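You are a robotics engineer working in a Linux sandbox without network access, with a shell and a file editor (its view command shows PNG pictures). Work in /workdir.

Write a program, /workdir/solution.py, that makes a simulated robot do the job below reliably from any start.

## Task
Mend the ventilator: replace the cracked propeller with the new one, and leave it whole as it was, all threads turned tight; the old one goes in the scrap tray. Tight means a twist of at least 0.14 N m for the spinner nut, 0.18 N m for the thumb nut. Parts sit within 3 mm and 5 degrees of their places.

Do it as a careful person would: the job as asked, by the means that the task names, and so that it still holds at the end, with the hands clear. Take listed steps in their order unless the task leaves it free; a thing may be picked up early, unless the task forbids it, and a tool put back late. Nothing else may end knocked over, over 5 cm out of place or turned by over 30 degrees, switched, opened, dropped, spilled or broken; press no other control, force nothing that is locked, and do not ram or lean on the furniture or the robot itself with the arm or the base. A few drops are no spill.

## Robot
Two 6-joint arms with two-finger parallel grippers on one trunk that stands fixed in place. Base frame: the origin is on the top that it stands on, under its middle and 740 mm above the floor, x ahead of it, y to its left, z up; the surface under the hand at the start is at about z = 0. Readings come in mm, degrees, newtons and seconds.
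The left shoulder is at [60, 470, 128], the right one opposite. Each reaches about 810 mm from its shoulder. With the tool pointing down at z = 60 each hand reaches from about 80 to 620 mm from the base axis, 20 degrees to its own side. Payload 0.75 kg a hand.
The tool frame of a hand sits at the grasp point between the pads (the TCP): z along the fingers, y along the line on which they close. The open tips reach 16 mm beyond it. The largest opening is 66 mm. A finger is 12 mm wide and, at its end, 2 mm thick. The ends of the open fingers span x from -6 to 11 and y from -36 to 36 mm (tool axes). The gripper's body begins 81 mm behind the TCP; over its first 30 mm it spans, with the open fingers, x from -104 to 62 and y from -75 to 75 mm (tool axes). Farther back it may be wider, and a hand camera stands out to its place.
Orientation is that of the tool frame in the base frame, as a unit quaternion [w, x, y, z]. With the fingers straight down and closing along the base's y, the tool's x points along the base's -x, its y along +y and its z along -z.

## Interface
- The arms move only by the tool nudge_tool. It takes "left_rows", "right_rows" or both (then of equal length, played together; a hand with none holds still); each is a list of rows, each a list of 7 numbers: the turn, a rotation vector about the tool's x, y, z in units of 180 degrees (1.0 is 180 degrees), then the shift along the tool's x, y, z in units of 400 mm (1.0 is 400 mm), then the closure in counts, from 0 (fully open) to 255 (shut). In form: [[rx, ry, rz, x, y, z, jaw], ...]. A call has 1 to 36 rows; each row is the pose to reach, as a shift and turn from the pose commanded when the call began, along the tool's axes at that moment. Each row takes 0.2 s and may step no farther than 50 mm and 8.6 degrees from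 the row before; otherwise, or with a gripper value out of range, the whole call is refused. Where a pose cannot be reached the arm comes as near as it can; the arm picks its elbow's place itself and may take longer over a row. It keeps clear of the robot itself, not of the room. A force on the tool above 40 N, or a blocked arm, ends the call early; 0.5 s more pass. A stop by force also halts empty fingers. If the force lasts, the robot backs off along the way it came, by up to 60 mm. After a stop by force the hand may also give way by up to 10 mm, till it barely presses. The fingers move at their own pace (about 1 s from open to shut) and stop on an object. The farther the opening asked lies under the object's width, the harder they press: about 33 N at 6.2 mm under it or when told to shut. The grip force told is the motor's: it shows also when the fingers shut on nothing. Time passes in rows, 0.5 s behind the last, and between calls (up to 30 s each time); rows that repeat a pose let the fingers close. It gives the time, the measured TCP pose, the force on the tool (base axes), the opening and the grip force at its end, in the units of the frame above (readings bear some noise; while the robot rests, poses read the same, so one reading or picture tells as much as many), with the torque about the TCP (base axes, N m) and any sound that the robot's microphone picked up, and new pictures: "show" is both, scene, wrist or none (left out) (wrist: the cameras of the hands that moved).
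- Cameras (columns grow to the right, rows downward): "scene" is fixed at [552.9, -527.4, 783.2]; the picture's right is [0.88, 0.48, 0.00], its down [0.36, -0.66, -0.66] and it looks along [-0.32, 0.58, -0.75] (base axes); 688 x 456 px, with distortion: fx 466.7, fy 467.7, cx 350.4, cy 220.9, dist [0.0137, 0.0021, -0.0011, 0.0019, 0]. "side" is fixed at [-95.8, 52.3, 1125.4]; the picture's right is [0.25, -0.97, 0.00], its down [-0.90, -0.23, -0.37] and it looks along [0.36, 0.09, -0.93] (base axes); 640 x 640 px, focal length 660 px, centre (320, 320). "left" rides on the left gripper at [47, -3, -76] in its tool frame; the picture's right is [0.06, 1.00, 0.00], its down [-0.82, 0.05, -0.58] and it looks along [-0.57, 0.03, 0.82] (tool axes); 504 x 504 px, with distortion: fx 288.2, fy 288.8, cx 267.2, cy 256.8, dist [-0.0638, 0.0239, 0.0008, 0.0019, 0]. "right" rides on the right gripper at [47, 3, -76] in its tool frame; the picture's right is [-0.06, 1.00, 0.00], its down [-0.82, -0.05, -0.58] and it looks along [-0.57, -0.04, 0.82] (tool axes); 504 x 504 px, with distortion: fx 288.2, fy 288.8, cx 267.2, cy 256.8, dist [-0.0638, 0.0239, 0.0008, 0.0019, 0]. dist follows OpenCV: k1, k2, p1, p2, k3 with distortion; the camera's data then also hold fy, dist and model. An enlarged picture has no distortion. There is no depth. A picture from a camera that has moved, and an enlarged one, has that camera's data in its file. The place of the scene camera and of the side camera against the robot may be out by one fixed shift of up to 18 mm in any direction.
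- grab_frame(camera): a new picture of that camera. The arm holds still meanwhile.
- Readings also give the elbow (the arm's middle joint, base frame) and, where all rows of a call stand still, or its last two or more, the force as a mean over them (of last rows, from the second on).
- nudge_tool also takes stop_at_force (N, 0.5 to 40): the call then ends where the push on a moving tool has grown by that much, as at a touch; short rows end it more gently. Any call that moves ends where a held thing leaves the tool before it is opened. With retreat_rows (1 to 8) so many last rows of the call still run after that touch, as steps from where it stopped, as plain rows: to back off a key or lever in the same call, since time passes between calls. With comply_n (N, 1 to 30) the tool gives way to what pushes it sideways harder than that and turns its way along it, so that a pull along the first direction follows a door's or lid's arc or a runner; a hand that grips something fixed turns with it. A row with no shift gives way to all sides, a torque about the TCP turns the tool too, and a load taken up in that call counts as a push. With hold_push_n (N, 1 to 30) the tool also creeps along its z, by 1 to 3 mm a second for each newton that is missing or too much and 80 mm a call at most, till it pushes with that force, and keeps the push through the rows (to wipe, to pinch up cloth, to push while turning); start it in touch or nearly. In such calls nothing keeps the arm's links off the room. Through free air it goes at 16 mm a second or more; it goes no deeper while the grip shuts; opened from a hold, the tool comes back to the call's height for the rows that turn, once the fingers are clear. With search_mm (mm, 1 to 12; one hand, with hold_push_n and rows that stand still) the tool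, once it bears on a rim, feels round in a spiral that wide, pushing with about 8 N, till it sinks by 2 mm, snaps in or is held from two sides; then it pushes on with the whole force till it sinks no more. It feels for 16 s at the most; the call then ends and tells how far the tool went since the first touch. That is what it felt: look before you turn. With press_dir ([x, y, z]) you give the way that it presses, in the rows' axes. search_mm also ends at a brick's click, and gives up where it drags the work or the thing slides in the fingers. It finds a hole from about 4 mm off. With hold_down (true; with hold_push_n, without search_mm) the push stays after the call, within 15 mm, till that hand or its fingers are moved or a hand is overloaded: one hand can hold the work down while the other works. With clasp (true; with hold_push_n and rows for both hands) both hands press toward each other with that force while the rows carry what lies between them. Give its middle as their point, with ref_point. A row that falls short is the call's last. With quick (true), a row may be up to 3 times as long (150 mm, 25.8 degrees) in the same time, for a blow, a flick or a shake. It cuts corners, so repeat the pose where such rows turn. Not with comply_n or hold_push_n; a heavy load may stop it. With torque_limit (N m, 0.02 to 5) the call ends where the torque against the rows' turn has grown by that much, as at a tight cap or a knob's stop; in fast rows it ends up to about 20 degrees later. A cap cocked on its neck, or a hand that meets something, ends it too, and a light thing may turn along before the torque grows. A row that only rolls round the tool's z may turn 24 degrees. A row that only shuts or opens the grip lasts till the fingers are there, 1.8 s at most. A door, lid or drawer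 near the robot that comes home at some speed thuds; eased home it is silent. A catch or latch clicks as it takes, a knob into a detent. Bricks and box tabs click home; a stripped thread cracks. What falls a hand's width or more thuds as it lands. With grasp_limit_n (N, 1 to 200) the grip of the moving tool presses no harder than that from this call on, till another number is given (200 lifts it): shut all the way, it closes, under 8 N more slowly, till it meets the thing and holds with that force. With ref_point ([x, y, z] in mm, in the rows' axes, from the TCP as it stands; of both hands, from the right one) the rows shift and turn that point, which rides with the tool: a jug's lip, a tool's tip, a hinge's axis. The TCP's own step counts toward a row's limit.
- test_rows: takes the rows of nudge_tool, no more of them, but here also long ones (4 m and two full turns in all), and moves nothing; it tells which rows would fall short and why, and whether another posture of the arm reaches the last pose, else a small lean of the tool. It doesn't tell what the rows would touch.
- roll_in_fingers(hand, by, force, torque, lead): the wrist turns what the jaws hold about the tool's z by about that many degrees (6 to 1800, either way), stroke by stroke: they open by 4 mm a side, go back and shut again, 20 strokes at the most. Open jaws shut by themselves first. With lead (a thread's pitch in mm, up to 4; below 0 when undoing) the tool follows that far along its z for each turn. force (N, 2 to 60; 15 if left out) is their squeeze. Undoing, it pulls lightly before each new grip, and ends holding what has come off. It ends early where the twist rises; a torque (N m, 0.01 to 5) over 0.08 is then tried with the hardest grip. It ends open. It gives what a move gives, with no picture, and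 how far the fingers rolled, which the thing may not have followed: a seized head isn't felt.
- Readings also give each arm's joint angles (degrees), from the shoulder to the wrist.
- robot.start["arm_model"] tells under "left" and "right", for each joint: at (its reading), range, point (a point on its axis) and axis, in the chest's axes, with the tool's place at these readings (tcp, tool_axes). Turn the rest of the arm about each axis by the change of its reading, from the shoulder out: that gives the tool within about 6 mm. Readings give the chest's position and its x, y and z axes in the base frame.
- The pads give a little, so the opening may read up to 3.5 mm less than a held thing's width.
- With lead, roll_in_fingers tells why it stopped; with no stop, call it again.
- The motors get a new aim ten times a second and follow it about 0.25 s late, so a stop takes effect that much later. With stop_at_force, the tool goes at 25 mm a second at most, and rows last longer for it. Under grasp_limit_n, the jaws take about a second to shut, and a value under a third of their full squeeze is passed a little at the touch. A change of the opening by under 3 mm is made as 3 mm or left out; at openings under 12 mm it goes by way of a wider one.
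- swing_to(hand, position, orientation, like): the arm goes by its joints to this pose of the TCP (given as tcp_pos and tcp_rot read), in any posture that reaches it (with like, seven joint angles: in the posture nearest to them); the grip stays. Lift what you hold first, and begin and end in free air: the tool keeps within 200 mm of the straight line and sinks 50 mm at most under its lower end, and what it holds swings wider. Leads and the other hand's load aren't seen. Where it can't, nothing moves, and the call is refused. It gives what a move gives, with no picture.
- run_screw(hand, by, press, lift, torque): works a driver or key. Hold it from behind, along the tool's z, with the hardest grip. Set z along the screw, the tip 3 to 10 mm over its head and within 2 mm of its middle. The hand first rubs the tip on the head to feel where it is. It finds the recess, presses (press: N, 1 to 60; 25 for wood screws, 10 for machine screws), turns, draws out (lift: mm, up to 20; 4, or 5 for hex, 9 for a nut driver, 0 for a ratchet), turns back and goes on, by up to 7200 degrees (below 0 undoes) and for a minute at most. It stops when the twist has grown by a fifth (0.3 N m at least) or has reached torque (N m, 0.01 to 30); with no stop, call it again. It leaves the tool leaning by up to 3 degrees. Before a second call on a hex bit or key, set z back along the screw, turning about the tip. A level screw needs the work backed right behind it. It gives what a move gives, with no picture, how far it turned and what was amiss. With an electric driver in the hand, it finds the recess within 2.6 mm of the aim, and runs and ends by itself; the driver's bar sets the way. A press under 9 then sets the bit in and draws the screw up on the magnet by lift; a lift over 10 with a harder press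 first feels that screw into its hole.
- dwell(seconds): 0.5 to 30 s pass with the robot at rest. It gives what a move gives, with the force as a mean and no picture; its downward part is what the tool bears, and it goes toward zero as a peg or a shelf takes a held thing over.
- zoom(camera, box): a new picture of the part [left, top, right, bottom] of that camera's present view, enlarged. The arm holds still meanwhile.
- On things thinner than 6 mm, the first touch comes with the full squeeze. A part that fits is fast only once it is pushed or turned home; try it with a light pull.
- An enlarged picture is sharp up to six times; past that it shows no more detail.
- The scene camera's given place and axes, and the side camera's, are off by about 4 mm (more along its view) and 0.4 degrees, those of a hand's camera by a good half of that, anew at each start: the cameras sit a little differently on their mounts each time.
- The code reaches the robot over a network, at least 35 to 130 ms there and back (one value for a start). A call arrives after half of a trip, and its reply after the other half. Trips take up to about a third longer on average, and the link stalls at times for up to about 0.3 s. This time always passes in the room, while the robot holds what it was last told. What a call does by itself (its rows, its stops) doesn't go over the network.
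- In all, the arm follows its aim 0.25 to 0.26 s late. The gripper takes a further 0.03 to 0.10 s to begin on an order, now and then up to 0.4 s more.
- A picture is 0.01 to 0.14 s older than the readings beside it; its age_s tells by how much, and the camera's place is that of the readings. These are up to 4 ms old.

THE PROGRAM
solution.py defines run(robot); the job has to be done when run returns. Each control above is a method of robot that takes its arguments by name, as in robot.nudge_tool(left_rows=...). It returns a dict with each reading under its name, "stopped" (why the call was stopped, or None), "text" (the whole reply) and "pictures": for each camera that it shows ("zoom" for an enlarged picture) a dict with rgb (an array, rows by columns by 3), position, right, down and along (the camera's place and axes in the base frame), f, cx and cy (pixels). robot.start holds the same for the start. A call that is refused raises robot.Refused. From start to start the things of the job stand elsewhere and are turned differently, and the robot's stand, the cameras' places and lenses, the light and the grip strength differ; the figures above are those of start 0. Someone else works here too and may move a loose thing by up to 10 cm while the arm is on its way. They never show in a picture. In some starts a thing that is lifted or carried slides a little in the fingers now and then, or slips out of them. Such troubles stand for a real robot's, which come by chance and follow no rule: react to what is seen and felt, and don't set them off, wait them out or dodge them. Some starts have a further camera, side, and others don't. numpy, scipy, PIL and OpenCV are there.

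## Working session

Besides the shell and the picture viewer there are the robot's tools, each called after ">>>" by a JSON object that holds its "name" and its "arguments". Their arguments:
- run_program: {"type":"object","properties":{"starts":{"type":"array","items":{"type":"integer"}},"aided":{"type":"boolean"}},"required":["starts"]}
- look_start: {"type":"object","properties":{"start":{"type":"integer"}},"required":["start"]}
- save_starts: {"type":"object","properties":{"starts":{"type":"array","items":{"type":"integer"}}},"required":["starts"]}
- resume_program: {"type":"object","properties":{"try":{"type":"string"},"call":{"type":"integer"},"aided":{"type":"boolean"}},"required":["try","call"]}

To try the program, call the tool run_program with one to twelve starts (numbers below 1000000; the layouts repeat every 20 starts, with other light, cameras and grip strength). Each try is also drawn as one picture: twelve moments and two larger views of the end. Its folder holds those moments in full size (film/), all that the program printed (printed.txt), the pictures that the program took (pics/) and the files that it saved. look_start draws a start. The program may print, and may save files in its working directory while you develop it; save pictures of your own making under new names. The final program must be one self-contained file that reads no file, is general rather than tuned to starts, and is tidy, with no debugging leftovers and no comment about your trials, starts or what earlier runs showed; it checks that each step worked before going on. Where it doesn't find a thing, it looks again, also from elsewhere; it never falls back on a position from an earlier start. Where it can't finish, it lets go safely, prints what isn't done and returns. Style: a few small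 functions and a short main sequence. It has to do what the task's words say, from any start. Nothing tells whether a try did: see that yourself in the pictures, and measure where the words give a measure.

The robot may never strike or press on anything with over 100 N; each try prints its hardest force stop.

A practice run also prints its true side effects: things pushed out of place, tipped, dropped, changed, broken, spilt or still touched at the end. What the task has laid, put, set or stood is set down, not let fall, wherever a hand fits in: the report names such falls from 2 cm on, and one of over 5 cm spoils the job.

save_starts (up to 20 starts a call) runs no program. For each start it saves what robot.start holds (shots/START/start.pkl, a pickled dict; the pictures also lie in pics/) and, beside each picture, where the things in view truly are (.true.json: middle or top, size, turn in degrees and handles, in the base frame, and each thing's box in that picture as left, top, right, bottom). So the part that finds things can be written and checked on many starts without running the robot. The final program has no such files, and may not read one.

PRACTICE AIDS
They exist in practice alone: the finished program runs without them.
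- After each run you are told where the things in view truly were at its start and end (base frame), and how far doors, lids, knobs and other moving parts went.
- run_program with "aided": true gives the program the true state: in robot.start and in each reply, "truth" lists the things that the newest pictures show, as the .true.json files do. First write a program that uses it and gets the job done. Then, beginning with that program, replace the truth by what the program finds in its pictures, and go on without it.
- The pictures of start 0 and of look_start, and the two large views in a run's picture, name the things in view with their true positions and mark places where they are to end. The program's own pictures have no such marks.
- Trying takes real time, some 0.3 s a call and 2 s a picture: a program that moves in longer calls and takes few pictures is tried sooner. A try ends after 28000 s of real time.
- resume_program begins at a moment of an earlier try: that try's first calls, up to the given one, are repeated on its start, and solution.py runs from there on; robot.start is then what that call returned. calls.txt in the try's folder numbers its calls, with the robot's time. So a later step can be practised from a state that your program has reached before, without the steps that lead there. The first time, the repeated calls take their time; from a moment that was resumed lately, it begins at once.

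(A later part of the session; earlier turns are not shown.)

```bash
cd /workdir; cat dev/job.py; cat dev/main.py
```

```text
# ---------------------------------------------------------------- handling the parts

CARRY = 128
STROKE = 165
THREAD_TURNS = 6
ROLL_FRICTION = 0.05


class Part:
    """A part that `hand` takes `width` wide at its point `grip`, with the tool's point `pad`.

    `seat` is where its foot belongs on the ventilator, `entry` the height of the stud or shaft that it goes over, and
    `parking` where it may wait meanwhile. `fitted` tells whether it is on the ventilator.
    """
    pad = np.zeros(3)

    def __init__(self, name, hand, shape, width, grip, seat, entry, parking=()):
        self.name, self.hand, self.shape, self.width, self.grip = name, hand, shape, width, grip
        self.seat, self.entry = hand.fan @ Pose(seat), entry
        self.parking = [hand.fan((x, y, 0)) for x, y in parking]
        self.pose, self.fitted = self.seat, True

    def attitude(self, pose):
        """How the tool is turned to handle the part at `pose`."""
        return self.hand.fan.R @ DOWN

    def grasp(self, back=0, R=None):
        R = self.attitude(self.pose) if R is None else R
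        return Pose(self.pose(self.grip) - R @ self.pad - back * R[:, 2], R)

    def take(self):
        self.hand.open(self.width + 15)
        self.hand.settle(self.grasp(), self.pad)
        self.hand.close(self)

    def fetch(self):
        """Picks the loose part up, looking again on the way in case it has been moved."""
        hand = self.hand
        if hand.load is not self:
            hand.open()
            self.pose = hand.seek(self.name, self.shape, self.pose)
            for back in (70, 30):
                for _ in range(3):
                    hand.travel(self.grasp(back), self.pose.p[2] + 100)
                    before, self.pose = self.pose, hand.look().find(self.shape, self.pose, 20) or self.pose
                    if self.pose is before:
                        raise Trouble(f'the {self.name} is no longer where it was')
                    if apart(before.p, self.pose.p) < 6:
                        break
            self.take()
            hand.move(hand.pose.moved(30 * UP), 10)
        self.check_hold()

    def check_hold(self):
        """Measures how the part sits in the fingers, in which it may have slid down."""
        hand = self.hand
        view, known, slack = hand.look(), hand.pose @ hand.held, UPRIGHT if self.shape.rounded else FREE
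        seen = best_of(view.fit(self.shape, known.moved(-slide * UP), slack) for slide in (0, 4, 8, 12))
        if seen:
            hand.held = hand.pose.inverse() @ seen

    def carry(self, foot, R):
        self.hand.travel(self.hand.holding(foot, R), self.hand.holding(CARRY * UP, R).p[2])
        self.check_hold()

    def lower(self, foot, R):
        """Presses the held part down toward `foot` and gives how far above that it stays."""
        self.hand.move(self.hand.holding(foot - 4 * UP, R), 5, press=True)
        return self.hand.foot[2] - foot[2]

    def let_go(self):
        hand = self.hand
        self.pose = (hand.pose @ hand.held).levelled(hand.foot[2])
        hand.relax()
        hand.open(self.width + 15)
        hand.move(hand.pose.moved(35 * UP), 12)

    def set_down(self, spots):
        for spot in spots:
            R = self.attitude(Pose(spot, self.seat.R))
            self.carry(spot + 35 * UP, R)
            if self.lower(spot, R) < 6:
                self.let_go()
                self.pose = self.pose.levelled(spot[2])
                return
        raise Trouble(f'there is no room to set the {self.name} down')

    def aligned(self):
        """How the tool is turned to put the held part on its seat."""
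        return self.attitude(self.seat)

    def slide_on(self, aim):
        """Lowers the part from just over its stud or shaft and tells whether it went on."""
        self.hand.dip(self.hand.foot[2] - self.entry + 8.5)
        return self.lower(raised(aim, self.entry - 6.5), self.aligned()) < 2.5 and self.lower(self.seat.p, self.aligned()) < 3

    def insert(self):
        """Sets the held part on its stud or shaft; where it catches, tries again a little to each side."""
        hand = self.hand
        self.carry(raised(self.seat.p, self.entry + 20), self.aligned())
        for radius, angle in [(0, 0), (0, 0)] + [(r, a + 25 * r) for r in (1.2, 2.4) for a in range(0, 360, 60)]:
            aim = self.seat.p + turn(angle * UP) @ (radius, 0, 0)
            hand.settle(hand.holding(raised(aim, self.entry + 4), self.aligned()), hand.held.p, 0.4)
            if self.slide_on(aim):
                self.fitted = True
                return
            hand.move(hand.holding(raised(self.seat.p, self.entry + 10), self.aligned()), 8)
            self.check_hold()
        raise Trouble(f'the {self.name} does not go on')

    def on_seat(self, view):
        return view.find(self.shape, self.seat, 8)

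    def sits(self, seen):
        return apart(seen.p, self.seat.p) < 3 and seen.p[2] - self.seat.p[2] < 2.5 and seen.tilt < 3

    def inspect(self):
        """Looks for the part at its seat and gives the pose that it is seen in there, or None."""
        self.hand.open()
        for back in (35, 60):
            goal = Pose(self.seat(self.grip), self.attitude(self.seat)) @ Pose(-self.pad - (0, 0, back))
            self.hand.travel(goal)
            seen = self.on_seat(self.hand.look())
            if seen:
                return seen
        return None

    def take_off(self):
        self.pose = self.inspect() or self.pose
        self.take()
        self.fitted = False
        self.hand.move(self.hand.pose.moved((self.entry + 14 - self.pose.p[2]) * UP), 6)

    def fasten(self):
        if self.hand.load:
            self.let_go()

    def remove(self):
        if self.fitted:
            self.take_off()
        self.fetch()
        self.set_down(self.parking)

    def install(self):
        if not self.fitted:
            self.fetch()
            self.insert()
        self.fasten()
        seen = self.inspect()
        if not seen:
            raise Trouble(f'the {self.name} is not to be seen in its place')
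        if not self.sits(seen):
            self.take_off()
            raise Trouble(f'the {self.name} did not sit right')

    def recover(self):
        """After a mishap: frees the hand from a fitted part, and looks whether the part is on the ventilator."""
        hand = self.hand
        hand.relax()
        if self.fitted or not hand.load:
            hand.open(min(self.width + 20, 66))
            hand.move(hand.pose.moved(max(min(CLEAR - hand.pose.p[2], 50), 0) * UP), 12)
            seen = self.inspect()
            self.pose, self.fitted = seen or self.pose, bool(seen)


class Panel(Part):
    def attitude(self, pose):
        return pose.R @ DOWN

    def aligned(self):
        return self.seat.R @ self.hand.held.R.T


class Propeller(Part):
    pad = np.array([3.5, 0, 10])

    def attitude(self, pose):
        return self.hand.facing(pose.p, self.hand.lean)


class Nut(Part):
    """A part on a thread of that `pitch`, which it is `turns` short of having run down; it is tight at the twist `due`."""

    def __init__(self, *part, pitch, due):
        super().__init__(*part)
        self.pitch, self.due, self.turns = pitch, due, 0

    def on_seat(self, view):
        return best_of(view.fit(self.shape, self.seat.moved(z * UP), THREADED, (5, 3, 2, 2)) for z in (0, 3, 6))

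    def sits(self, seen):
        return super().sits(seen) and self.turns < 1

    def slide_on(self, aim):
        hand, self.turns = self.hand, THREAD_TURNS
        start = self.seat.p[2] + THREAD_TURNS * self.pitch
        hand.dip(hand.foot[2] - start + 2.5)
        return hand.foot[2] - start < 6 and self.lower(raised(aim, start), self.aligned()) < 1.8 and apart(hand.foot, self.seat.p) < 4

    def regrip(self, wrist):
        """Lets go of the nut, winds the wrist to `wrist` and takes the nut again."""
        hand = self.hand
        hand.relax()
        hand.open(self.width + 10)
        hand.wind_to(wrist)
        self.pose = self.seat.moved(np.clip(self.turns, 0, THREAD_TURNS) * self.pitch * UP)
        goal = self.grasp(R=hand.holding(self.pose.p, hand.pose.R).R)
        if abs(goal.p[2] - hand.pose.p[2]) > 2.5 or hand.pose.tilt > 1.5:
            hand.settle(goal, within=1.2)
        hand.trim(goal.p, within=1.2)
        hand.close(self)

    def reach_for(self):
        if self.hand.load is not self:
            self.pose = self.seat.moved(np.clip(self.turns, 0, THREAD_TURNS) * self.pitch * UP)
            self.hand.travel(self.grasp(35))
            self.take()

    def take_off(self):
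        """Unscrews the nut stroke by stroke, till it follows a light pull."""
        hand = self.hand
        self.reach_for()
        for _ in range(14):
            self.regrip(STROKE)
            hand.wind_to(-STROKE)
            self.turns += STROKE / 180
            if self.turns > THREAD_TURNS:
                before = hand.pose
                hand.move(before.moved(10 * UP), press=True)
                if hand.pose.p[2] - before.p[2] > 4.5:
                    self.fitted = False
                    hand.move(hand.holding(raised(self.seat.p, CARRY), before.R), 8)
                    return
        raise Trouble(f'the {self.name} does not come off')

    def fasten(self):
        """Runs the nut down stroke by stroke, the last turn slowly, and tightens it."""
        hand, idle = self.hand, [ROLL_FRICTION]
        self.reach_for()
        hand.relax()
        hand.move(hand.pose.moved(-UP), press=True)
        for _ in range(12):
            before = hand.wrist
            stopped = hand.wind_to(STROKE, step=23.5 if self.turns > 1.2 else 9.6, torque_limit=0.1)
            self.turns -= (hand.wrist - before) / 360
            if not stopped:
                idle.append(hand.twist)
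            elif self.tighten(np.median(idle)):
                self.turns = max(self.turns, 0)
                self.let_go()
                return
            self.regrip(-STROKE)
        raise Trouble(f'the {self.name} does not tighten')

    def tighten(self, idle):
        """Turns on in small steps till the twist is well over what is due, or the fingers slip at no less than that."""
        hand, twists = self.hand, []
        if hand.wrist > STROKE - 40:
            self.regrip(0)
        for _ in range(12):
            hand.roll(3)
            twists.append(hand.twist - idle)
            if len(twists) > 1 and np.mean(twists[-2:]) > 1.6 * self.due:
                return True
        return np.sort(twists)[-4:].mean() > 1.2 * self.due


# ---------------------------------------------------------------- the job

PANEL_SEAT = (0, 0, 85)
LEFT_REST = np.array([170, 290, 0])
RIGHT_REST = np.array([190, -290, 0])


class Job:
    def __init__(self, robot):
        self.left, self.right = Hand(robot, 'left'), Hand(robot, 'right')

    def rest(self, hand):
        hand.travel(hand.lookout(LEFT_REST if hand is self.left else RIGHT_REST, 250))

    def survey(self):
        """Calibrates both arms on the ventilator and lays out where its parts sit and may be parked."""
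        left, right = self.left, self.right
        right.place_camera(RIGHT_REST)
        left.place_camera(np.array([200, 70, 0]))
        left.calibrate(PANEL_SEAT, Pose((250, 60, 0)))
        self.rest(left)
        right.calibrate(PANEL_SEAT, left.fan)
        self.rest(right)
        top = right.fan((0, 0, CLEAR + 5))
        right.lean = next((a for a in range(45) if right.reaches(Pose(top, right.facing(top, a)))), 45)
        aside = 200 - left.fan.p[1]
        self.thumb = Nut('thumb nut', left, THUMB_NUT, 25.7, (0, 0, 21), (-107, 0, 90), 104, [(-65, 180), (-65, 230)], pitch=1, due=0.18)
        self.spinner = Nut('spinner nut', left, SPINNER, 30, (0, 0, 20.5), (0, 0, 70), 84, [(10, 180), (10, 230)], pitch=1.25, due=0.14)
        self.panel = Panel('louvre panel', left, PANEL, 13.5, (-7, 0, 38), PANEL_SEAT, 104, [(-265, aside), (-265, aside + 40)])
        self.old = Propeller('cracked propeller', right, OLD_PROPELLER, 37.5, (0, 0, 28.5), (0, 0, 38), 84)
        self.new = Propeller('new propeller', right, NEW_PROPELLER, 37.5, (0, 0, 28.5), (0, 0, 38), 84)
        self.new.pose, self.new.fitted = Pose((170, -170, 0)), False
        self.tray = right.fan.moved((60, -240, 0))

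    def scrap(self):
        """Takes the cracked propeller off, noting where the shaft is, and lays it in the tray."""
        hand, old = self.right, self.old
        self.rest(self.left)
        if not hand.load:
            hand.open()
            self.tray = hand.seek('scrap tray', TRAY, self.tray, 230).levelled(0)
        if old.fitted:
            old.take_off()
            self.new.seat = old.pose
        old.fetch()
        old.set_down([self.tray((0, 0, 4))])
        hand.open()
        self.tray = hand.seek('scrap tray', TRAY, self.tray, 230).levelled(0)
        old.pose = hand.seek(old.name, old.shape, old.pose)
        if np.abs(self.tray.inverse()(old.pose.p)).max() > 20:
            raise Trouble('the cracked propeller is not in the tray')

    def renew(self):
        self.new.install()
        self.rest(self.right)

    def steps(self):
        return [('take the thumb nut off', self.thumb, self.thumb.remove),
                ('take the louvre panel off', self.panel, self.panel.remove),
                ('take the spinner nut off', self.spinner, self.spinner.remove),
                ('put the cracked propeller in the scrap tray', self.old, self.scrap),
                ('fit the new propeller', self.new, self.renew),
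                ('screw the spinner nut on', self.spinner, self.spinner.install),
                ('put the louvre panel back', self.panel, self.panel.install),
                ('screw the thumb nut on', self.thumb, self.thumb.install)]


def attempt(robot, action, recover=None, tries=7):
    """Tries an action till it works, recovering in between, and tells whether it did."""
    for k in range(tries):
        try:
            if k and recover:
                recover()
            action()
            return True
        except (Trouble, robot.Refused) as trouble:
            print('Trouble:', trouble)
    return False


def run(robot):
    job = Job(robot)
    if not attempt(robot, job.survey, tries=2):
        print('Not done: the whole job, for want of a clear sight of the ventilator.')
        return
    steps = job.steps()
    while steps and attempt(robot, steps[0][2], steps[0][1].recover):
        steps.pop(0)
    for hand in (job.left, job.right):
        attempt(robot, lambda: job.rest(hand), tries=2)
    print('Not done: ' + '; '.join(step[0] for step in steps) if steps else 'The ventilator is mended.')
```

```bash
cd /workdir; cat dev/dbg.py; cat dev/e17.py; cat dev/stats.py; cat dev/g.sh; cat dev/off.py; ls runs | tail -5
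```

```text
import pickle, base64, zlib
np.set_printoptions(precision=2, suppress=True, linewidth=220)
import builtins
_OUT=open('dbg.txt','w')
def print(*a):
    builtins.print(*a,file=_OUT,flush=True)
    if str(a[0]).startswith(('TROUBLE','GAVE','DONE')): builtins.print(*a)
LOG=[]; TAG=['']; CALLS=[0]; LAST=[None]
class Counted:
    def __init__(s,robot): s._r=robot
    def __getattr__(s,n):
        a=getattr(s._r,n)
        if n in ('start','Refused'): return a
        def f(**k):
            CALLS[0]+=1
            LAST[0]=a(**k); return LAST[0]
        return f
SEEN=set()
def freeze(o):
    if isinstance(o,Counted): return ('@robot',)
    if isinstance(o,Shape): return ('@shape',_names()[id(o)])
    if type(o).__name__ in ('Pose','Hand','Job','Part','Nut','Panel','Propeller'):
        if id(o) in SEEN: return ('@obj',type(o).__name__,id(o),None)
        SEEN.add(id(o)); return ('@obj',type(o).__name__,id(o),{k:freeze(v) for k,v in o.__dict__.items()})
    if isinstance(o,dict): return {k:freeze(v) for k,v in o.items() if k not in ('pictures','truth','arm_model')}
    if isinstance(o,list): return [freeze(v) for v in o]
    if isinstance(o,np.ndarray): return ('@arr',o.tolist())
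    if isinstance(o,np.generic): return o.item()
    return o
def thaw(o,robot,seen):
    if isinstance(o,tuple) and o and o[0]=='@robot': return robot
    if isinstance(o,tuple) and o and o[0]=='@shape': return globals()[o[1]]
    if isinstance(o,tuple) and o and o[0]=='@arr': return np.array(o[1])
    if isinstance(o,tuple) and o and o[0]=='@obj':
        if o[2] not in seen:
            x=seen[o[2]]=object.__new__(globals()[o[1]]); x.__dict__.update(thaw(o[3],robot,seen))
        return seen[o[2]]
    if isinstance(o,dict): return {k:thaw(v,robot,seen) for k,v in o.items()}
    if isinstance(o,list): return [thaw(v,robot,seen) for v in o]
    return o
def checkpoint(tag,state):
    SEEN.clear()
    open(f'ck_{tag}.txt','w').write(base64.b64encode(zlib.compress(pickle.dumps((CALLS[0],tag,freeze(state))))).decode())
    print('CHECKPOINT',tag,'call',CALLS[0])
def restore(robot):
    n,tag,s=pickle.loads(zlib.decompress(base64.b64decode(STATE))); CALLS[0]=n
    return tag,thaw(s,robot,{})
def record(hand,picture,view):
    LOG.append(dict(tag=TAG[0],pic=picture,hand=hand.name,q=hand.q,error=hand.error.copy(),w=hand.width,cam=(view.pose.p,view.pose.R),mount=(hand.mount.p,hand.mount.R),p=hand.pose.p,R=hand.pose.R))
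def save(): pickle.dump(LOG,open('log.pkl','wb'))
def truth(r):
    t=r['truth']; t=t['things'] if isinstance(t,dict) else t
    return {x['name']:x for x in t if 'centre' in x}
def tshow(robot,*names,cam='scene'):
    r=robot.grab_frame(camera=cam)
    if 'truth' not in r: return {}
    T=truth(r)
    for n in names:
        if n in T: print('   truth',n,T[n]['centre'],'yaw',T[n]['yaw'],'tilt',T[n]['tilt'],T[n]['foot_top_z'])
    return T
def show(h,tag=''):
    r=h.reply; P=h.pose
    print(f'{tag:10s} t={r["clock"]} p',P.p,'rot',turn_of(P.R@DOWN.T),'F',h.force,'M',np.array(r[h.name+'_moment']),'w',h.width,'g',r[h.name+'_grip_force'],'q6 %.1f'%h.q[5],'a-q',h.aim-h.q,r['stopped'] or '')
def extra(r):
    for l in r['text'].split('\n'):
        if not l.startswith(('left_','right_','chest','clock','left joints','right joints')): print('   >',l)
def snap(h,tag):
    TAG[0]=tag; v=h.look(); TAG[0]=''; return v
def other(robot,cam,tag,box=None):
    r=robot.zoom(camera=cam,box=box) if box else robot.grab_frame(camera=cam)
    LOG.append(dict(tag=tag,pic=r['pictures']['zoom' if box else cam])); return r

# ---- hooks
import time
def _hook(cls,name,before=None,after=None):
    f=getattr(cls,name)
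    def g(self,*a,**k):
        if before: before(self,*a,**k)
        r=f(self,*a,**k)
        if after: after(self,r,*a,**k)
        return r
    setattr(cls,name,g)
TRUTH={}
def _look(h,view):
    pic=LAST[0]['pictures'][h.name]; record(h,pic,view); LOG[-1]['tag']=TAG[0]; view.idx=len(LOG)-1
    if 'truth' in LAST[0]:
        T=truth(LAST[0]); TRUTH.clear(); TRUTH.update(T); LOG[-1]['truth']=T
    if h.load: LOG[-1]['held']=(h.load.name,h.held.p,h.held.R)
_hook(Hand,'look',after=_look)
def _names():
    return {id(v):k for k,v in globals().items() if isinstance(v,Shape)}
TN={'THUMB_NUT':'thumb nut','SPINNER':'spinner nut','PANEL':'louvre panel','NEW_PROPELLER':'propeller','OLD_PROPELLER':'cracked propeller','TRAY':'scrap tray'}
DEPTH=[0]
def _rep(kind):
    def after(v,r,shape,start,*a,**k):
        if kind=='find': DEPTH[0]-=1
        if DEPTH[0] or shape is FINGERS: return
        n=_names()[id(shape)]; t=TRUTH.get(TN.get(n))
        ts='' if not t else f" truth {t['centre'][:2]} foot {t['foot_top_z'][0]} tilt {t['tilt']} yaw {t['yaw']}"
        if LOG: LOG[-1].setdefault('fits',[]).append((n,(start.p,start.R),r and (r.p,r.R)))
        print(f'   {kind} #{getattr(v,"idx","?")} {n}',(f'{r.p} rot {turn_of(r.R)} moved {r.p-start.p} hits {r.hits} {r.share:.2f}' if r else 'NONE')+ts)
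    return after
_hook(View,'fit',after=_rep('fit')); _hook(View,'find',before=lambda *a,**k:DEPTH.__setitem__(0,DEPTH[0]+1),after=_rep('find'))
def _mv(h,r,goal,*a,**k):
    P=h.pose; print(f"  {h.name[0]} move t={h.reply['clock']} c{CALLS[0]} to {goal.p} miss {P.p-goal.p} rot {turn_of(P.R@goal.R.T)} F {h.force} w {h.width}",'PRESS' if k.get('press') else '')
_hook(Hand,'move',after=_mv)
_hook(Hand,'trim',after=lambda h,r,point,tip=(0,0,0),*a,**k:print(f"  {h.name[0]} trim c{CALLS[0]} miss {h.pose(tip)-point}"))
_hook(Hand,'roll',after=lambda h,r,d,**k:print(f"  {h.name[0]} roll {d:.0f} t={h.reply['clock']} q6 {h.q[5]:.1f} a-q {h.aim[5]-h.q[5]:.2f} Mz {h.twist} p {h.pose.p} F {h.force} w {h.width}",r or '') if h.load else None)
_hook(Hand,'close',after=lambda h,r,part:print(f"  {h.name[0]} close {part.name} w {h.width} g {h.reply[h.name+'_grip_force']} held {h.held.p}"))
_hook(Hand,'explain',after=lambda h,r,*a,**k:print(f"  {h.name[0]} error {h.error} rise {h.rise:.2f} fan {h.fan.p} {turn_of(h.fan.R)[2]:.2f}"))
def _snd(h,r,*a,**k):
    for l in r['text'].split('\n'):
        if 'sound' in l or 'heard' in l or l.startswith('stopped'): print('   >>',l)

_hook(Nut,'tighten',after=lambda n,r,idle:print('  TIGHTEN',n.name,r,'idle',idle,'turns',round(n.turns,2)))
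def _rd(h,r,*a): h.reply=r; h.force=np.array(r[h.name+'_force'])
_hook(Hand,'read',after=_rd)
_hook(Part,'inspect',after=lambda p,r:print('  INSPECT',p.name,None if r is None else f'{r.p-p.seat.p} tilt {r.tilt:.1f} hits {r.hits} {r.share:.2f}'))
def _h0(p): p._h=p.hand.held; DEPTH[0]=1
def _h1(p,r):
    DEPTH[0]=0; h=p.hand; a,b=h.pose@p._h,h.pose@h.held; t=TRUTH.get(TN[_names()[id(p.shape)]]); del p._h
    print(f'  HOLD #{len(LOG)-1}',p.name,'NONE' if (a.p==b.p).all() else f'moved {b.p-a.p} tilt {b.tilt:.1f} at {b.p}','' if not t else f"truth {t['centre'][:2]} foot {t['foot_top_z'][0]} tilt {t['tilt']}")
_hook(Part,'check_hold',before=_h0,after=_h1)
for _c in (Part,Nut): _hook(_c,'slide_on',after=lambda p,r,aim:print('  SLIDE_ON',p.name,r,p.hand.foot-p.seat.p))
_hook(Hand,'read',after=_snd)
_attempt=attempt
def run(robot):
    robot=Counted(robot)
    try:
        first,job=restore(robot) if STATE else ('0',Job(robot))
        if not STATE and not attempt(robot,job.survey,tries=2): print('GAVE UP survey'); return
        again=first.endswith('t'); first=int(first.split('_')[0])
        for i,(name,part,step) in list(enumerate(job.steps()))[first:]:
            TAG[0]=name; print('STEP',i,name)
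            if not again: checkpoint(str(i),job)
            for k in range(7):
                try:
                    if k or again: again=False; part.recover()
                    step(); break
                except (Trouble,robot.Refused) as e:
                    print('TROUBLE',e); checkpoint(f'{i}_{k}t',job)
                    r=other(robot,'scene','trouble')
                    if 'truth' in r: print('  TRUTH',{k:(t['centre'],t['tilt']) for k,t in truth(r).items()})
            else: print('GAVE UP'); return
        job.rest(job.left)
        print('DONE',job.left.reply['clock'])
    finally: save()
import sys,re,glob,numpy as np
np.set_printoptions(precision=2,suppress=True,linewidth=200)
for d in sorted(glob.glob(f'/workdir/runs/{sys.argv[1]}_start*'),key=lambda s:int(s.split('start')[1])):
    T=open(d+'/dbg.txt').read().split('\n'); out=[d.split('_')[-1]]
    so=''.join(l.split()[1][0]+('+' if 'True' in l else '-') for l in T if 'SLIDE_ON' in l); out.append(so)
    for l in T:
        if 'TIGHTEN' in l: out.append(' '.join(l.split()[3:]).replace('idle ','i').replace('turns ','t'))
        m=re.search(r'HOLD #(\d+) (\w+).* moved \[(.*?)\] tilt (\S+)',l)
        if m:
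            v=np.array(m[3].split(),float)
            if np.linalg.norm(v)>2.7: out.append(f'#{m[1]}{m[2]}{v}')
        if 'HOLD' in l and 'NONE' in l: out.append('NONE'+l.split()[1]+l.split()[2])
        if 'INSPECT' in l and 'None' in l: out.append('noinsp:'+l.split()[1])
        if '>>' in l and 'torque grew' not in l: out.append(l[6:70])
    g=[float(l.split(' g ')[1].split()[0]) for l in T if ' close ' in l]
    out.append(f'grip {np.median(g):.0f}')
    print(' | '.join(out))
#!/bin/bash
# g.sh run [pattern]
grep -E "${2:-STEP|TROUBLE|INSPECT|HOLD|SLIDE_ON|TIGHTEN|>>|DONE|GAVE}" /workdir/runs/$1/dbg.txt | cut -c1-${3:-170}
# offline helpers
import sys,pickle,os
exec(open('/workdir/dev/lib.py').read())
if os.path.exists('/workdir/dev/job.py'): exec(open('/workdir/dev/job.py').read())
sys.path.insert(0,'/workdir/dev')
from sheet import sheet
np.set_printoptions(precision=2, suppress=True, linewidth=220)
def load(run): return pickle.load(open(f'/workdir/runs/{run}/log.pkl','rb'))
def getview(l):
    v=View(l['pic'])
    if 'cam' in l: v.pose=Pose(*l['cam'])
    v.tag=l['tag']
    if 'p' in l: v.tool=Pose(l['p'],l['R'])
    return v
def views(run,*tags):
    L=load(run); return [getview(L[t] if isinstance(t,int) else [l for l in L if l['tag']==t][0]) for t in tags]
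def draw(v,items,k=2,crop=None,solids=()):
    im=cv2.resize(v.rgb[:,:,::-1].copy(),None,fx=k,fy=k,interpolation=cv2.INTER_CUBIC)
    for it in items:
        e,pose=it[:2]; col=it[2] if len(it)>2 else (255,0,255)
        e=np.atleast_2d(np.array(e,float))
        uv=v.project(pose(e[:,:3]))
        for p in (uv+0.5)*k-0.5:
            if np.abs(p).max()<1e4: cv2.circle(im,tuple((p*16).astype(int)),20,col,-1,cv2.LINE_AA,4)
    if crop is not None:
        c=((v.project(np.array(crop[0],float))+0.5)*k).astype(int); r=int(crop[1]*k)
        im=cv2.copyMakeBorder(im,r,r,r,r,cv2.BORDER_CONSTANT); c=np.clip(c,0,np.array(v.size)*k); im=im[c[1]:c[1]+2*r,c[0]:c[0]+2*r].copy()
    cv2.putText(im,v.tag,(5,15),0,0.5,(255,255,0),1)
    return im

def bundle(vs,model,par,poses,prior,slack,reaches=(6,4,3,2,2,2)):
    par=np.array(par,float); p0=par.copy(); X=np.zeros((len(vs),6)); prior=np.array(prior,float); slack=np.array(slack,float)
    for reach in reaches:
        sh=model(par)
        M=[v.match(sh,P.moved(x[:3],x[3:]),reach,v.image(sh,0.7)) for v,x,P in zip(vs,X,poses)]
        def res(z):
            e=model(z[:len(par)]).edges; out=[]
            for v,x,P,(s,f,uv,ac) in zip(vs,z[len(par):].reshape(-1,6),poses,M):
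                out.append(((v.project(P.moved(x[:3],x[3:])(e[f,:3]))-uv[f])*ac[f]).sum(1))
            return out
        def cost(z):
            k=max(reach/5,0.7); r=np.concatenate(res(z))/k
            return np.r_[k*np.sign(r)*np.sqrt(np.log1p(r*r)),(z[len(par):].reshape(-1,6)/slack).ravel(),(z[:len(par)]-p0)/prior]
        z=least_squares(cost,np.r_[par,X.ravel()],method='lm').x; par,X=z[:len(par)],z[len(par):].reshape(-1,6)
    for v,x,r,m in zip(vs,X,res(z),M): print(v.tag,x,'hits',(abs(r)<1).sum(),'of',m[0].sum(),'med',np.median(abs(r)).round(2))
    print('par',par)
    return par,[P.moved(x[:3],x[3:]) for x,P in zip(X,poses)]
029_start4
029_start5
029_start6
029_start7
029_start9
```

>>> {"name": "run_program", "arguments": {"starts": [100,102,108,113,116,117,118,119,121,124,125,132]}}

```text
start 100: the program ran to its end; ended at 728 s after 422 calls; force stops 0; side effects: none; picture: runs/030_start100/film.png
truly, at the start (base frame, mm): propeller middle [184.0, -102.0, 16.0], turned 41.0 degrees; louvre panel middle [307.0, 100.0, 105.0], turned -90.0 degrees; spinner nut middle [320.0, 100.0, 83.0], turned -90.0 degrees; thumb nut middle [213.0, 100.0, 100.0], turned -90.0 degrees; cracked propeller middle [321.0, 100.0, 54.0], turned -90.0 degrees; scrap tray top [420.0, -150.0, 4.0], turned -90.0 degrees; scrap tray middle [420.0, -150.0, 15.0], turned -90.0 degrees; fan leaflet middle [528.0, 476.0, 133.0], turned -94.0 degrees
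truly, at the end (base frame, mm): propeller middle [320.0, 101.0, 54.0], turned 34.0 degrees; louvre panel middle [307.0, 101.0, 105.0], turned -90.0 degrees; spinner nut middle [320.0, 100.0, 83.0], turned -61.0 degrees; thumb nut middle [213.0, 100.0, 100.0], turned -93.0 degrees; cracked propeller middle [421.0, -147.0, 20.0], turned -113.0 degrees; scrap tray top [420.0, -150.0, 4.0], turned -90.0 degrees; scrap tray middle [420.0, -150.0, 15.0], turned -90.0 degrees; fan leaflet middle [528.0, 476.0, 133.0], turned -94.0 degrees
The ventilator is mended.

start 102: the program ran to its end; ended at 798 s after 452 calls; force stops 0; side effects: none; picture: runs/030_start102/film.png
truly, at the start (base frame, mm): propeller middle [174.0, -109.0, 16.0], turned 121.0 degrees; louvre panel middle [357.0, 100.0, 105.0], turned -90.0 degrees; spinner nut middle [370.0, 100.0, 83.0], turned -90.0 degrees; thumb nut middle [263.0, 100.0, 100.0], turned -90.0 degrees; cracked propeller middle [371.0, 100.0, 54.0], turned -90.0 degrees; scrap tray top [470.0, -150.0, 4.0], turned -90.0 degrees; scrap tray middle [470.0, -150.0, 15.0], turned -90.0 degrees
truly, at the end (base frame, mm): propeller middle [369.0, 101.0, 54.0], turned 110.0 degrees; louvre panel middle [357.0, 101.0, 105.0], turned -90.0 degrees; spinner nut middle [370.0, 100.0, 83.0], turned -85.0 degrees; thumb nut middle [263.0, 100.0, 100.0], turned -94.0 degrees; cracked propeller middle [472.0, -148.0, 20.0], turned -112.0 degrees; scrap tray top [470.0, -150.0, 4.0], turned -90.0 degrees; scrap tray middle [470.0, -150.0, 15.0], turned -90.0 degrees
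Trouble: the thumb nut is no longer where it was
The ventilator is mended.

start 108: the program ran to its end; ended at 727 s after 408 calls; force stops 0; side effects: none; picture: runs/030_start108/film.png
truly, at the start (base frame, mm): propeller middle [207.0, -90.0, 16.0], turned 56.0 degrees; louvre panel middle [407.0, 50.0, 105.0], turned -90.0 degrees; spinner nut middle [420.0, 50.0, 83.0], turned -90.0 degrees; thumb nut middle [313.0, 50.0, 100.0], turned -90.0 degrees; cracked propeller middle [421.0, 50.0, 54.0], turned -90.0 degrees; scrap tray top [520.0, -200.0, 4.0], turned -90.0 degrees; scrap tray middle [520.0, -200.0, 15.0], turned -90.0 degrees; fan leaflet middle [673.0, 244.0, 133.0], turned -81.0 degrees
truly, at the end (base frame, mm): propeller middle [420.0, 52.0, 54.0], turned 43.0 degrees; louvre panel middle [407.0, 51.0, 105.0], turned -90.0 degrees; spinner nut middle [420.0, 50.0, 83.0], turned -69.0 degrees; thumb nut middle [313.0, 50.0, 100.0], turned -97.0 degrees; cracked propeller middle [523.0, -200.0, 20.0], turned -115.0 degrees; scrap tray top [520.0, -200.0, 4.0], turned -90.0 degrees; scrap tray middle [520.0, -200.0, 15.0], turned -90.0 degrees
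The ventilator is mended.

start 113: the program ran to its end; ended at 778 s after 460 calls; force stops 0; side effects: none; picture: runs/030_start113/film.png
truly, at the start (base frame, mm): propeller middle [156.0, -215.0, 16.0], turned 114.0 degrees; louvre panel middle [307.0, 0.0, 105.0], turned -90.0 degrees; spinner nut middle [320.0, 0.0, 83.0], turned -90.0 degrees; thumb nut middle [213.0, 0.0, 100.0], turned -90.0 degrees; cracked propeller middle [321.0, 0.0, 54.0], turned -90.0 degrees; scrap tray top [420.0, -250.0, 4.0], turned -90.0 degrees; scrap tray middle [420.0, -250.0, 15.0], turned -90.0 degrees; fan leaflet middle [562.0, 349.0, 133.0], turned -93.0 degrees
truly, at the end (base frame, mm): propeller middle [319.0, 1.0, 54.0], turned 97.0 degrees; louvre panel middle [307.0, -1.0, 105.0], turned -90.0 degrees; spinner nut middle [320.0, 0.0, 83.0], turned -83.0 degrees; thumb nut middle [222.0, 284.0, 13.0], turned -87.0 degrees; cracked propeller middle [421.0, -249.0, 20.0], turned -119.0 degrees; scrap tray top [420.0, -250.0, 4.0], turned -90.0 degrees; scrap tray middle [420.0, -250.0, 15.0], turned -90.0 degrees; fan leaflet middle [562.0, 349.0, 133.0], turned -93.0 degrees
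Trouble: the thumb nut slipped out of the fingers
Trouble: the thumb nut is no longer where it was
Trouble: the thumb nut is no longer where it was
Trouble: the thumb nut is no longer where it was
Trouble: the thumb nut is no longer where it was
Trouble: the thumb nut is no longer where it was
Trouble: the thumb nut is no longer where it was
Not done: screw the thumb nut on

start 116: the program ran to its end; ended at 788 s after 449 calls; force stops 0; side effects: none; picture: runs/030_start116/film.png
truly, at the start (base frame, mm): propeller middle [171.0, -41.0, 16.0], turned 64.0 degrees; louvre panel middle [407.0, 50.0, 105.0], turned -90.0 degrees; spinner nut middle [420.0, 50.0, 83.0], turned -90.0 degrees; thumb nut middle [313.0, 50.0, 100.0], turned -90.0 degrees; cracked propeller middle [421.0, 50.0, 54.0], turned -90.0 degrees; scrap tray top [520.0, -200.0, 4.0], turned -90.0 degrees; scrap tray middle [520.0, -200.0, 15.0], turned -90.0 degrees; fan leaflet middle [587.0, 439.0, 133.0], turned -76.0 degrees
truly, at the end (base frame, mm): propeller middle [419.0, 51.0, 54.0], turned 45.0 degrees; louvre panel middle [408.0, 49.0, 105.0], turned -90.0 degrees; spinner nut middle [420.0, 50.0, 83.0], turned -80.0 degrees; thumb nut middle [313.0, 50.0, 100.0], turned -81.0 degrees; cracked propeller middle [523.0, -201.0, 20.0], turned -115.0 degrees; scrap tray top [520.0, -200.0, 4.0], turned -90.0 degrees; scrap tray middle [520.0, -200.0, 15.0], turned -90.0 degrees
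The ventilator is mended.

start 117: the program ran to its end; ended at 909 s after 522 calls; force stops 0; side effects: none; picture: runs/030_start117/film.png
truly, at the start (base frame, mm): propeller middle [170.0, -67.0, 16.0], turned -140.0 degrees; louvre panel middle [357.0, 100.0, 105.0], turned -90.0 degrees; spinner nut middle [370.0, 100.0, 83.0], turned -90.0 degrees; thumb nut middle [263.0, 100.0, 100.0], turned -90.0 degrees; cracked propeller middle [371.0, 100.0, 54.0], turned -90.0 degrees; scrap tray top [470.0, -150.0, 4.0], turned -90.0 degrees; scrap tray middle [470.0, -150.0, 15.0], turned -90.0 degrees; fan leaflet middle [627.0, 336.0, 133.0], turned -80.0 degrees
truly, at the end (base frame, mm): propeller middle [370.0, 99.0, 54.0], turned -155.0 degrees; louvre panel middle [357.0, 101.0, 105.0], turned -90.0 degrees; spinner nut middle [370.0, 100.0, 83.0], turned -60.0 degrees; thumb nut middle [312.0, 435.0, 13.0], turned -90.0 degrees; cracked propeller middle [472.0, -151.0, 20.0], turned -113.0 degrees; scrap tray top [470.0, -150.0, 4.0], turned -90.0 degrees; scrap tray middle [470.0, -150.0, 15.0], turned -90.0 degrees
Trouble: the spinner nut is no longer where it was
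Trouble: the thumb nut slipped out of the fingers
Trouble: the thumb nut is no longer where it was
Trouble: the thumb nut is no longer where it was
Trouble: the thumb nut is no longer where it was
Trouble: the thumb nut is no longer where it was
Trouble: the thumb nut is no longer where it was
Trouble: the thumb nut is no longer where it was
Not done: screw the thumb nut on

start 118: the program ran to its end; ended at 823 s after 471 calls; force stops 0; side effects: none; picture: runs/030_start118/film.png
truly, at the start (base frame, mm): propeller middle [174.0, -264.0, 16.0], turned -163.0 degrees; louvre panel middle [307.0, 0.0, 105.0], turned -90.0 degrees; spinner nut middle [320.0, 0.0, 83.0], turned -90.0 degrees; thumb nut middle [213.0, 0.0, 100.0], turned -90.0 degrees; cracked propeller middle [321.0, 0.0, 54.0], turned -90.0 degrees; scrap tray top [420.0, -250.0, 4.0], turned -90.0 degrees; scrap tray middle [420.0, -250.0, 15.0], turned -90.0 degrees; fan leaflet middle [536.0, 371.0, 133.0], turned -72.0 degrees
truly, at the end (base frame, mm): propeller middle [320.0, -1.0, 54.0], turned 172.0 degrees; louvre panel middle [308.0, 0.0, 105.0], turned -90.0 degrees; spinner nut middle [320.0, 0.0, 83.0], turned -66.0 degrees; thumb nut middle [213.0, 0.0, 100.0], turned -110.0 degrees; cracked propeller middle [422.0, -248.0, 20.0], turned -116.0 degrees; scrap tray top [420.0, -250.0, 4.0], turned -90.0 degrees; scrap tray middle [420.0, -250.0, 15.0], turned -90.0 degrees; fan leaflet middle [536.0, 371.0, 133.0], turned -72.0 degrees
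Trouble: the new propeller is no longer where it was
The ventilator is mended.

start 119: the program ran to its end; ended at 796 s after 467 calls; force stops 0; side effects: none; picture: runs/030_start119/film.png
truly, at the start (base frame, mm): propeller middle [73.0, -250.0, 16.0], turned 146.0 degrees; louvre panel middle [257.0, 0.0, 105.0], turned -90.0 degrees; spinner nut middle [270.0, 0.0, 83.0], turned -90.0 degrees; thumb nut middle [163.0, 0.0, 100.0], turned -90.0 degrees; cracked propeller middle [271.0, 0.0, 54.0], turned -90.0 degrees; scrap tray top [370.0, -250.0, 4.0], turned -90.0 degrees; scrap tray middle [370.0, -250.0, 15.0], turned -90.0 degrees; fan leaflet middle [478.0, 345.0, 133.0], turned -78.0 degrees
truly, at the end (base frame, mm): propeller middle [269.0, -1.0, 54.0], turned 123.0 degrees; louvre panel middle [258.0, 0.0, 105.0], turned -90.0 degrees; spinner nut middle [270.0, 0.0, 83.0], turned -82.0 degrees; thumb nut middle [163.0, 0.0, 100.0], turned -93.0 degrees; cracked propeller middle [373.0, -249.0, 20.0], turned -112.0 degrees; scrap tray top [370.0, -250.0, 4.0], turned -90.0 degrees; scrap tray middle [370.0, -250.0, 15.0], turned -90.0 degrees; fan leaflet middle [478.0, 345.0, 133.0], turned -78.0 degrees
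Trouble: the louvre panel slipped out of the fingers
The ventilator is mended.

start 121: the program ran to its end; ended at 797 s after 446 calls; force stops 0; side effects: none; picture: runs/030_start121/film.png
truly, at the start (base frame, mm): propeller middle [175.0, -70.0, 16.0], turned 162.0 degrees; louvre panel middle [407.0, 100.0, 105.0], turned -90.0 degrees; spinner nut middle [420.0, 100.0, 83.0], turned -90.0 degrees; thumb nut middle [313.0, 100.0, 100.0], turned -90.0 degrees; cracked propeller middle [421.0, 100.0, 54.0], turned -90.0 degrees; scrap tray top [520.0, -150.0, 4.0], turned -90.0 degrees; scrap tray middle [520.0, -150.0, 15.0], turned -90.0 degrees
truly, at the end (base frame, mm): propeller middle [419.0, 100.0, 54.0], turned 143.0 degrees; louvre panel middle [407.0, 101.0, 105.0], turned -90.0 degrees; spinner nut middle [420.0, 100.0, 83.0], turned -91.0 degrees; thumb nut middle [313.0, 100.0, 100.0], turned -96.0 degrees; cracked propeller middle [520.0, -143.0, 20.0], turned -111.0 degrees; scrap tray top [520.0, -150.0, 4.0], turned -90.0 degrees; scrap tray middle [520.0, -150.0, 15.0], turned -90.0 degrees
The ventilator is mended.

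start 124: the program ran to its end; ended at 772 s after 427 calls; force stops 0; side effects: none; picture: runs/030_start124/film.png
truly, at the start (base frame, mm): propeller middle [121.0, -186.0, 16.0], turned -105.0 degrees; louvre panel middle [207.0, 50.0, 105.0], turned -90.0 degrees; spinner nut middle [220.0, 50.0, 83.0], turned -90.0 degrees; thumb nut middle [113.0, 50.0, 100.0], turned -90.0 degrees; cracked propeller middle [221.0, 50.0, 54.0], turned -90.0 degrees; scrap tray top [320.0, -200.0, 4.0], turned -90.0 degrees; scrap tray middle [320.0, -200.0, 15.0], turned -90.0 degrees; fan leaflet middle [456.0, 418.0, 133.0], turned -106.0 degrees
truly, at the end (base frame, mm): propeller middle [221.0, 50.0, 54.0], turned -108.0 degrees; louvre panel middle [208.0, 51.0, 105.0], turned -90.0 degrees; spinner nut middle [220.0, 50.0, 83.0], turned -41.0 degrees; thumb nut middle [113.0, 50.0, 100.0], turned -58.0 degrees; cracked propeller middle [321.0, -200.0, 20.0], turned -117.0 degrees; scrap tray top [320.0, -200.0, 4.0], turned -90.0 degrees; scrap tray middle [320.0, -200.0, 15.0], turned -90.0 degrees; fan leaflet middle [456.0, 418.0, 133.0], turned -106.0 degrees
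Trouble: the louvre panel is no longer where it was
The ventilator is mended.

start 125: the program ran to its end; ended at 761 s after 441 calls; force stops 0; side effects: none; picture: runs/030_start125/film.png
truly, at the start (base frame, mm): propeller middle [71.0, -181.0, 16.0], turned 35.0 degrees; louvre panel middle [257.0, 50.0, 105.0], turned -90.0 degrees; spinner nut middle [270.0, 50.0, 83.0], turned -90.0 degrees; thumb nut middle [163.0, 50.0, 100.0], turned -90.0 degrees; cracked propeller middle [271.0, 50.0, 54.0], turned -90.0 degrees; scrap tray top [370.0, -200.0, 4.0], turned -90.0 degrees; scrap tray middle [370.0, -200.0, 15.0], turned -90.0 degrees; fan leaflet middle [484.0, 399.0, 133.0], turned -104.0 degrees
truly, at the end (base frame, mm): propeller middle [270.0, 51.0, 54.0], turned 14.0 degrees; louvre panel middle [257.0, 51.0, 105.0], turned -90.0 degrees; spinner nut middle [270.0, 50.0, 83.0], turned -44.0 degrees; thumb nut middle [163.0, 50.0, 100.0], turned -59.0 degrees; cracked propeller middle [365.0, -195.0, 20.0], turned -115.0 degrees; scrap tray top [370.0, -200.0, 4.0], turned -90.0 degrees; scrap tray middle [370.0, -200.0, 15.0], turned -90.0 degrees; fan leaflet middle [484.0, 399.0, 133.0], turned -104.0 degrees
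The ventilator is mended.

start 132: the program ran to its end; ended at 791 s after 434 calls; force stops 0; side effects: none; picture: runs/030_start132/film.png
truly, at the start (base frame, mm): propeller middle [188.0, -45.0, 16.0], turned -70.0 degrees; louvre panel middle [407.0, 100.0, 105.0], turned -90.0 degrees; spinner nut middle [420.0, 100.0, 83.0], turned -90.0 degrees; thumb nut middle [313.0, 100.0, 100.0], turned -90.0 degrees; cracked propeller middle [421.0, 100.0, 54.0], turned -90.0 degrees; scrap tray top [520.0, -150.0, 4.0], turned -90.0 degrees; scrap tray middle [520.0, -150.0, 15.0], turned -90.0 degrees
truly, at the end (base frame, mm): propeller middle [422.0, 100.0, 54.0], turned -85.0 degrees; louvre panel middle [407.0, 101.0, 105.0], turned -90.0 degrees; spinner nut middle [420.0, 100.0, 83.0], turned -66.0 degrees; thumb nut middle [313.0, 100.0, 100.0], turned -94.0 degrees; cracked propeller middle [520.0, -149.0, 20.0], turned -112.0 degrees; scrap tray top [520.0, -150.0, 4.0], turned -90.0 degrees
The ventilator is mended.
```

View /workdir/runs/030_start113/film.png

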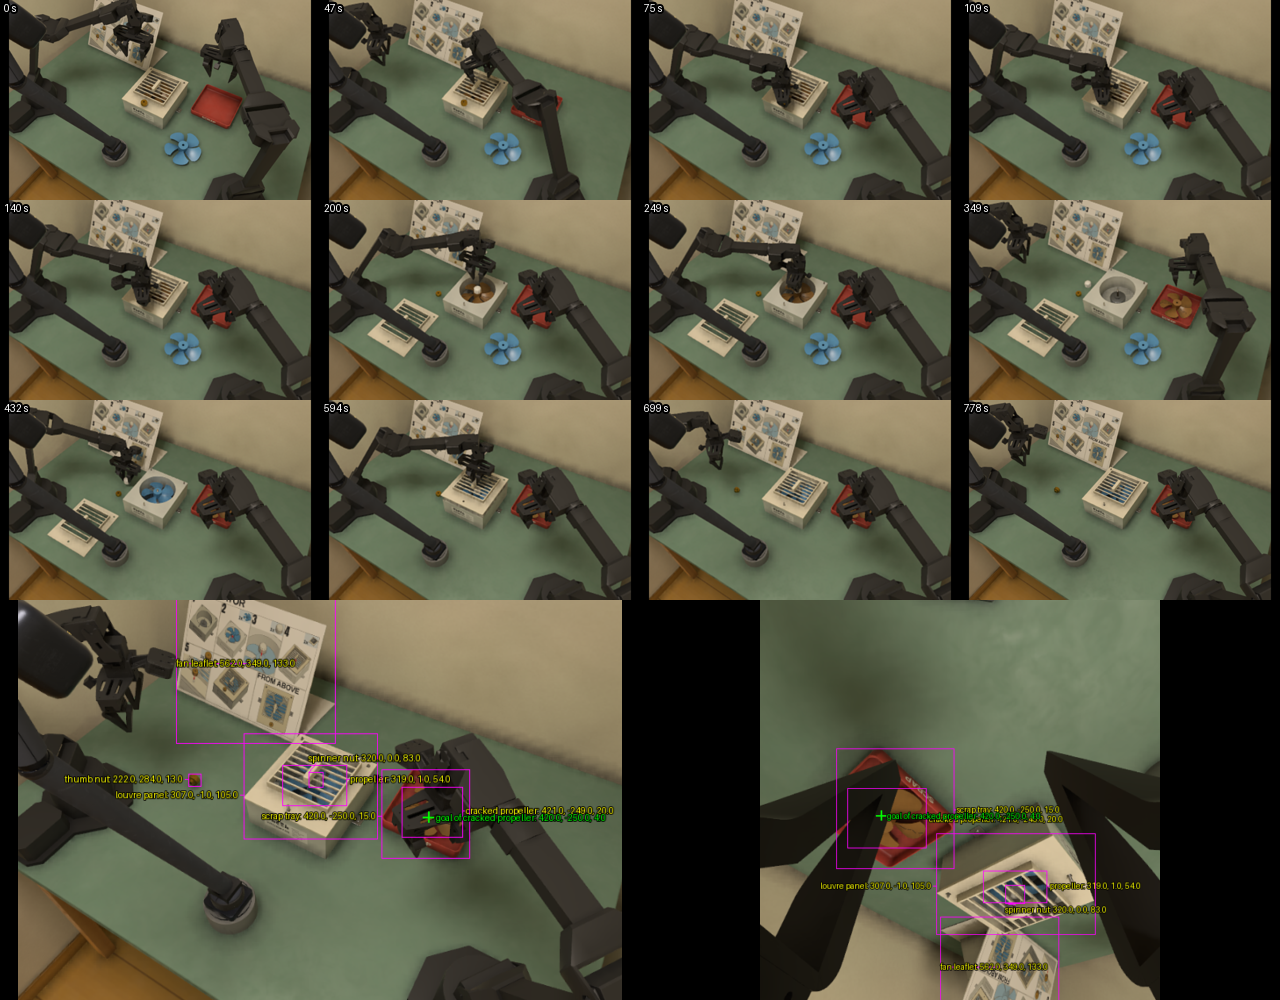

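```bash
cd /workdir/runs/030_start113; ls; ls pics | tail -30; tail -75 calls.txt | cut -c1-200
```

```text
calls.txt
film
film.png
pics
printed.txt
solution.py
455_left.json
455_left.png
459_left.json
459_left.png
461_left.json
461_left.png
469_left.json
469_left.png
471_left.json
471_left.png
474_left.json
474_left.png
476_left.json
476_left.png
485_left.json
485_left.png
487_left.json
487_left.png
490_left.json
490_left.png
492_left.json
492_left.png
500_left.json
500_left.png
502_left.json
502_left.png
505_left.json
505_left.png
507_left.json
507_left.png
386 664.6 s nudge_tool
387 666.2 s nudge_tool
388 666.2 s grab_frame
389 668.3 s nudge_tool
390 668.3 s grab_frame
391 669.2 s nudge_tool
392 673.2 s nudge_tool
393 673.2 s grab_frame
394 675.8 s nudge_tool
395 675.8 s grab_frame
396 680.0 s nudge_tool
397 680.1 s grab_frame
398 680.9 s nudge_tool
399 682.1 s nudge_tool
400 684.5 s nudge_tool
401 685.6 s nudge_tool
402 687.2 s nudge_tool
403 691.0 s nudge_tool
404 692.5 s nudge_tool
405 692.6 s grab_frame
406 694.4 s nudge_tool
407 694.5 s grab_frame
408 695.3 s nudge_tool
409 699.2 s nudge_tool
410 699.3 s grab_frame
411 702.9 s nudge_tool
412 702.9 s grab_frame
413 703.8 s nudge_tool
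414 704.9 s nudge_tool
415 707.3 s nudge_tool
416 708.4 s nudge_tool
417 710.0 s nudge_tool
418 713.8 s nudge_tool
419 715.4 s nudge_tool
420 715.5 s grab_frame
421 717.3 s nudge_tool
422 717.4 s grab_frame
423 718.2 s nudge_tool
424 722.1 s nudge_tool
425 722.2 s grab_frame
426 725.7 s nudge_tool
427 725.8 s grab_frame
428 726.6 s nudge_tool
429 727.8 s nudge_tool
430 730.1 s nudge_tool
431 731.1 s nudge_tool
432 732.7 s nudge_tool
433 736.4 s nudge_tool
434 738.0 s nudge_tool
435 738.0 s grab_frame
436 739.9 s nudge_tool
437 739.9 s grab_frame
438 740.7 s nudge_tool
439 744.7 s nudge_tool
440 744.8 s grab_frame
441 748.3 s nudge_tool
442 748.3 s grab_frame
443 749.2 s nudge_tool
444 750.2 s nudge_tool
445 752.5 s nudge_tool
446 753.5 s nudge_tool
447 755.1 s nudge_tool
448 758.8 s nudge_tool
449 760.4 s nudge_tool
450 760.5 s grab_frame
451 762.1 s nudge_tool
452 762.1 s grab_frame
453 762.9 s nudge_tool
454 766.9 s nudge_tool
455 767.0 s grab_frame
456 770.7 s nudge_tool
457 770.8 s grab_frame
458 772.9 s nudge_tool
459 776.7 s nudge_tool
460 778.2 s nudge_tool
```

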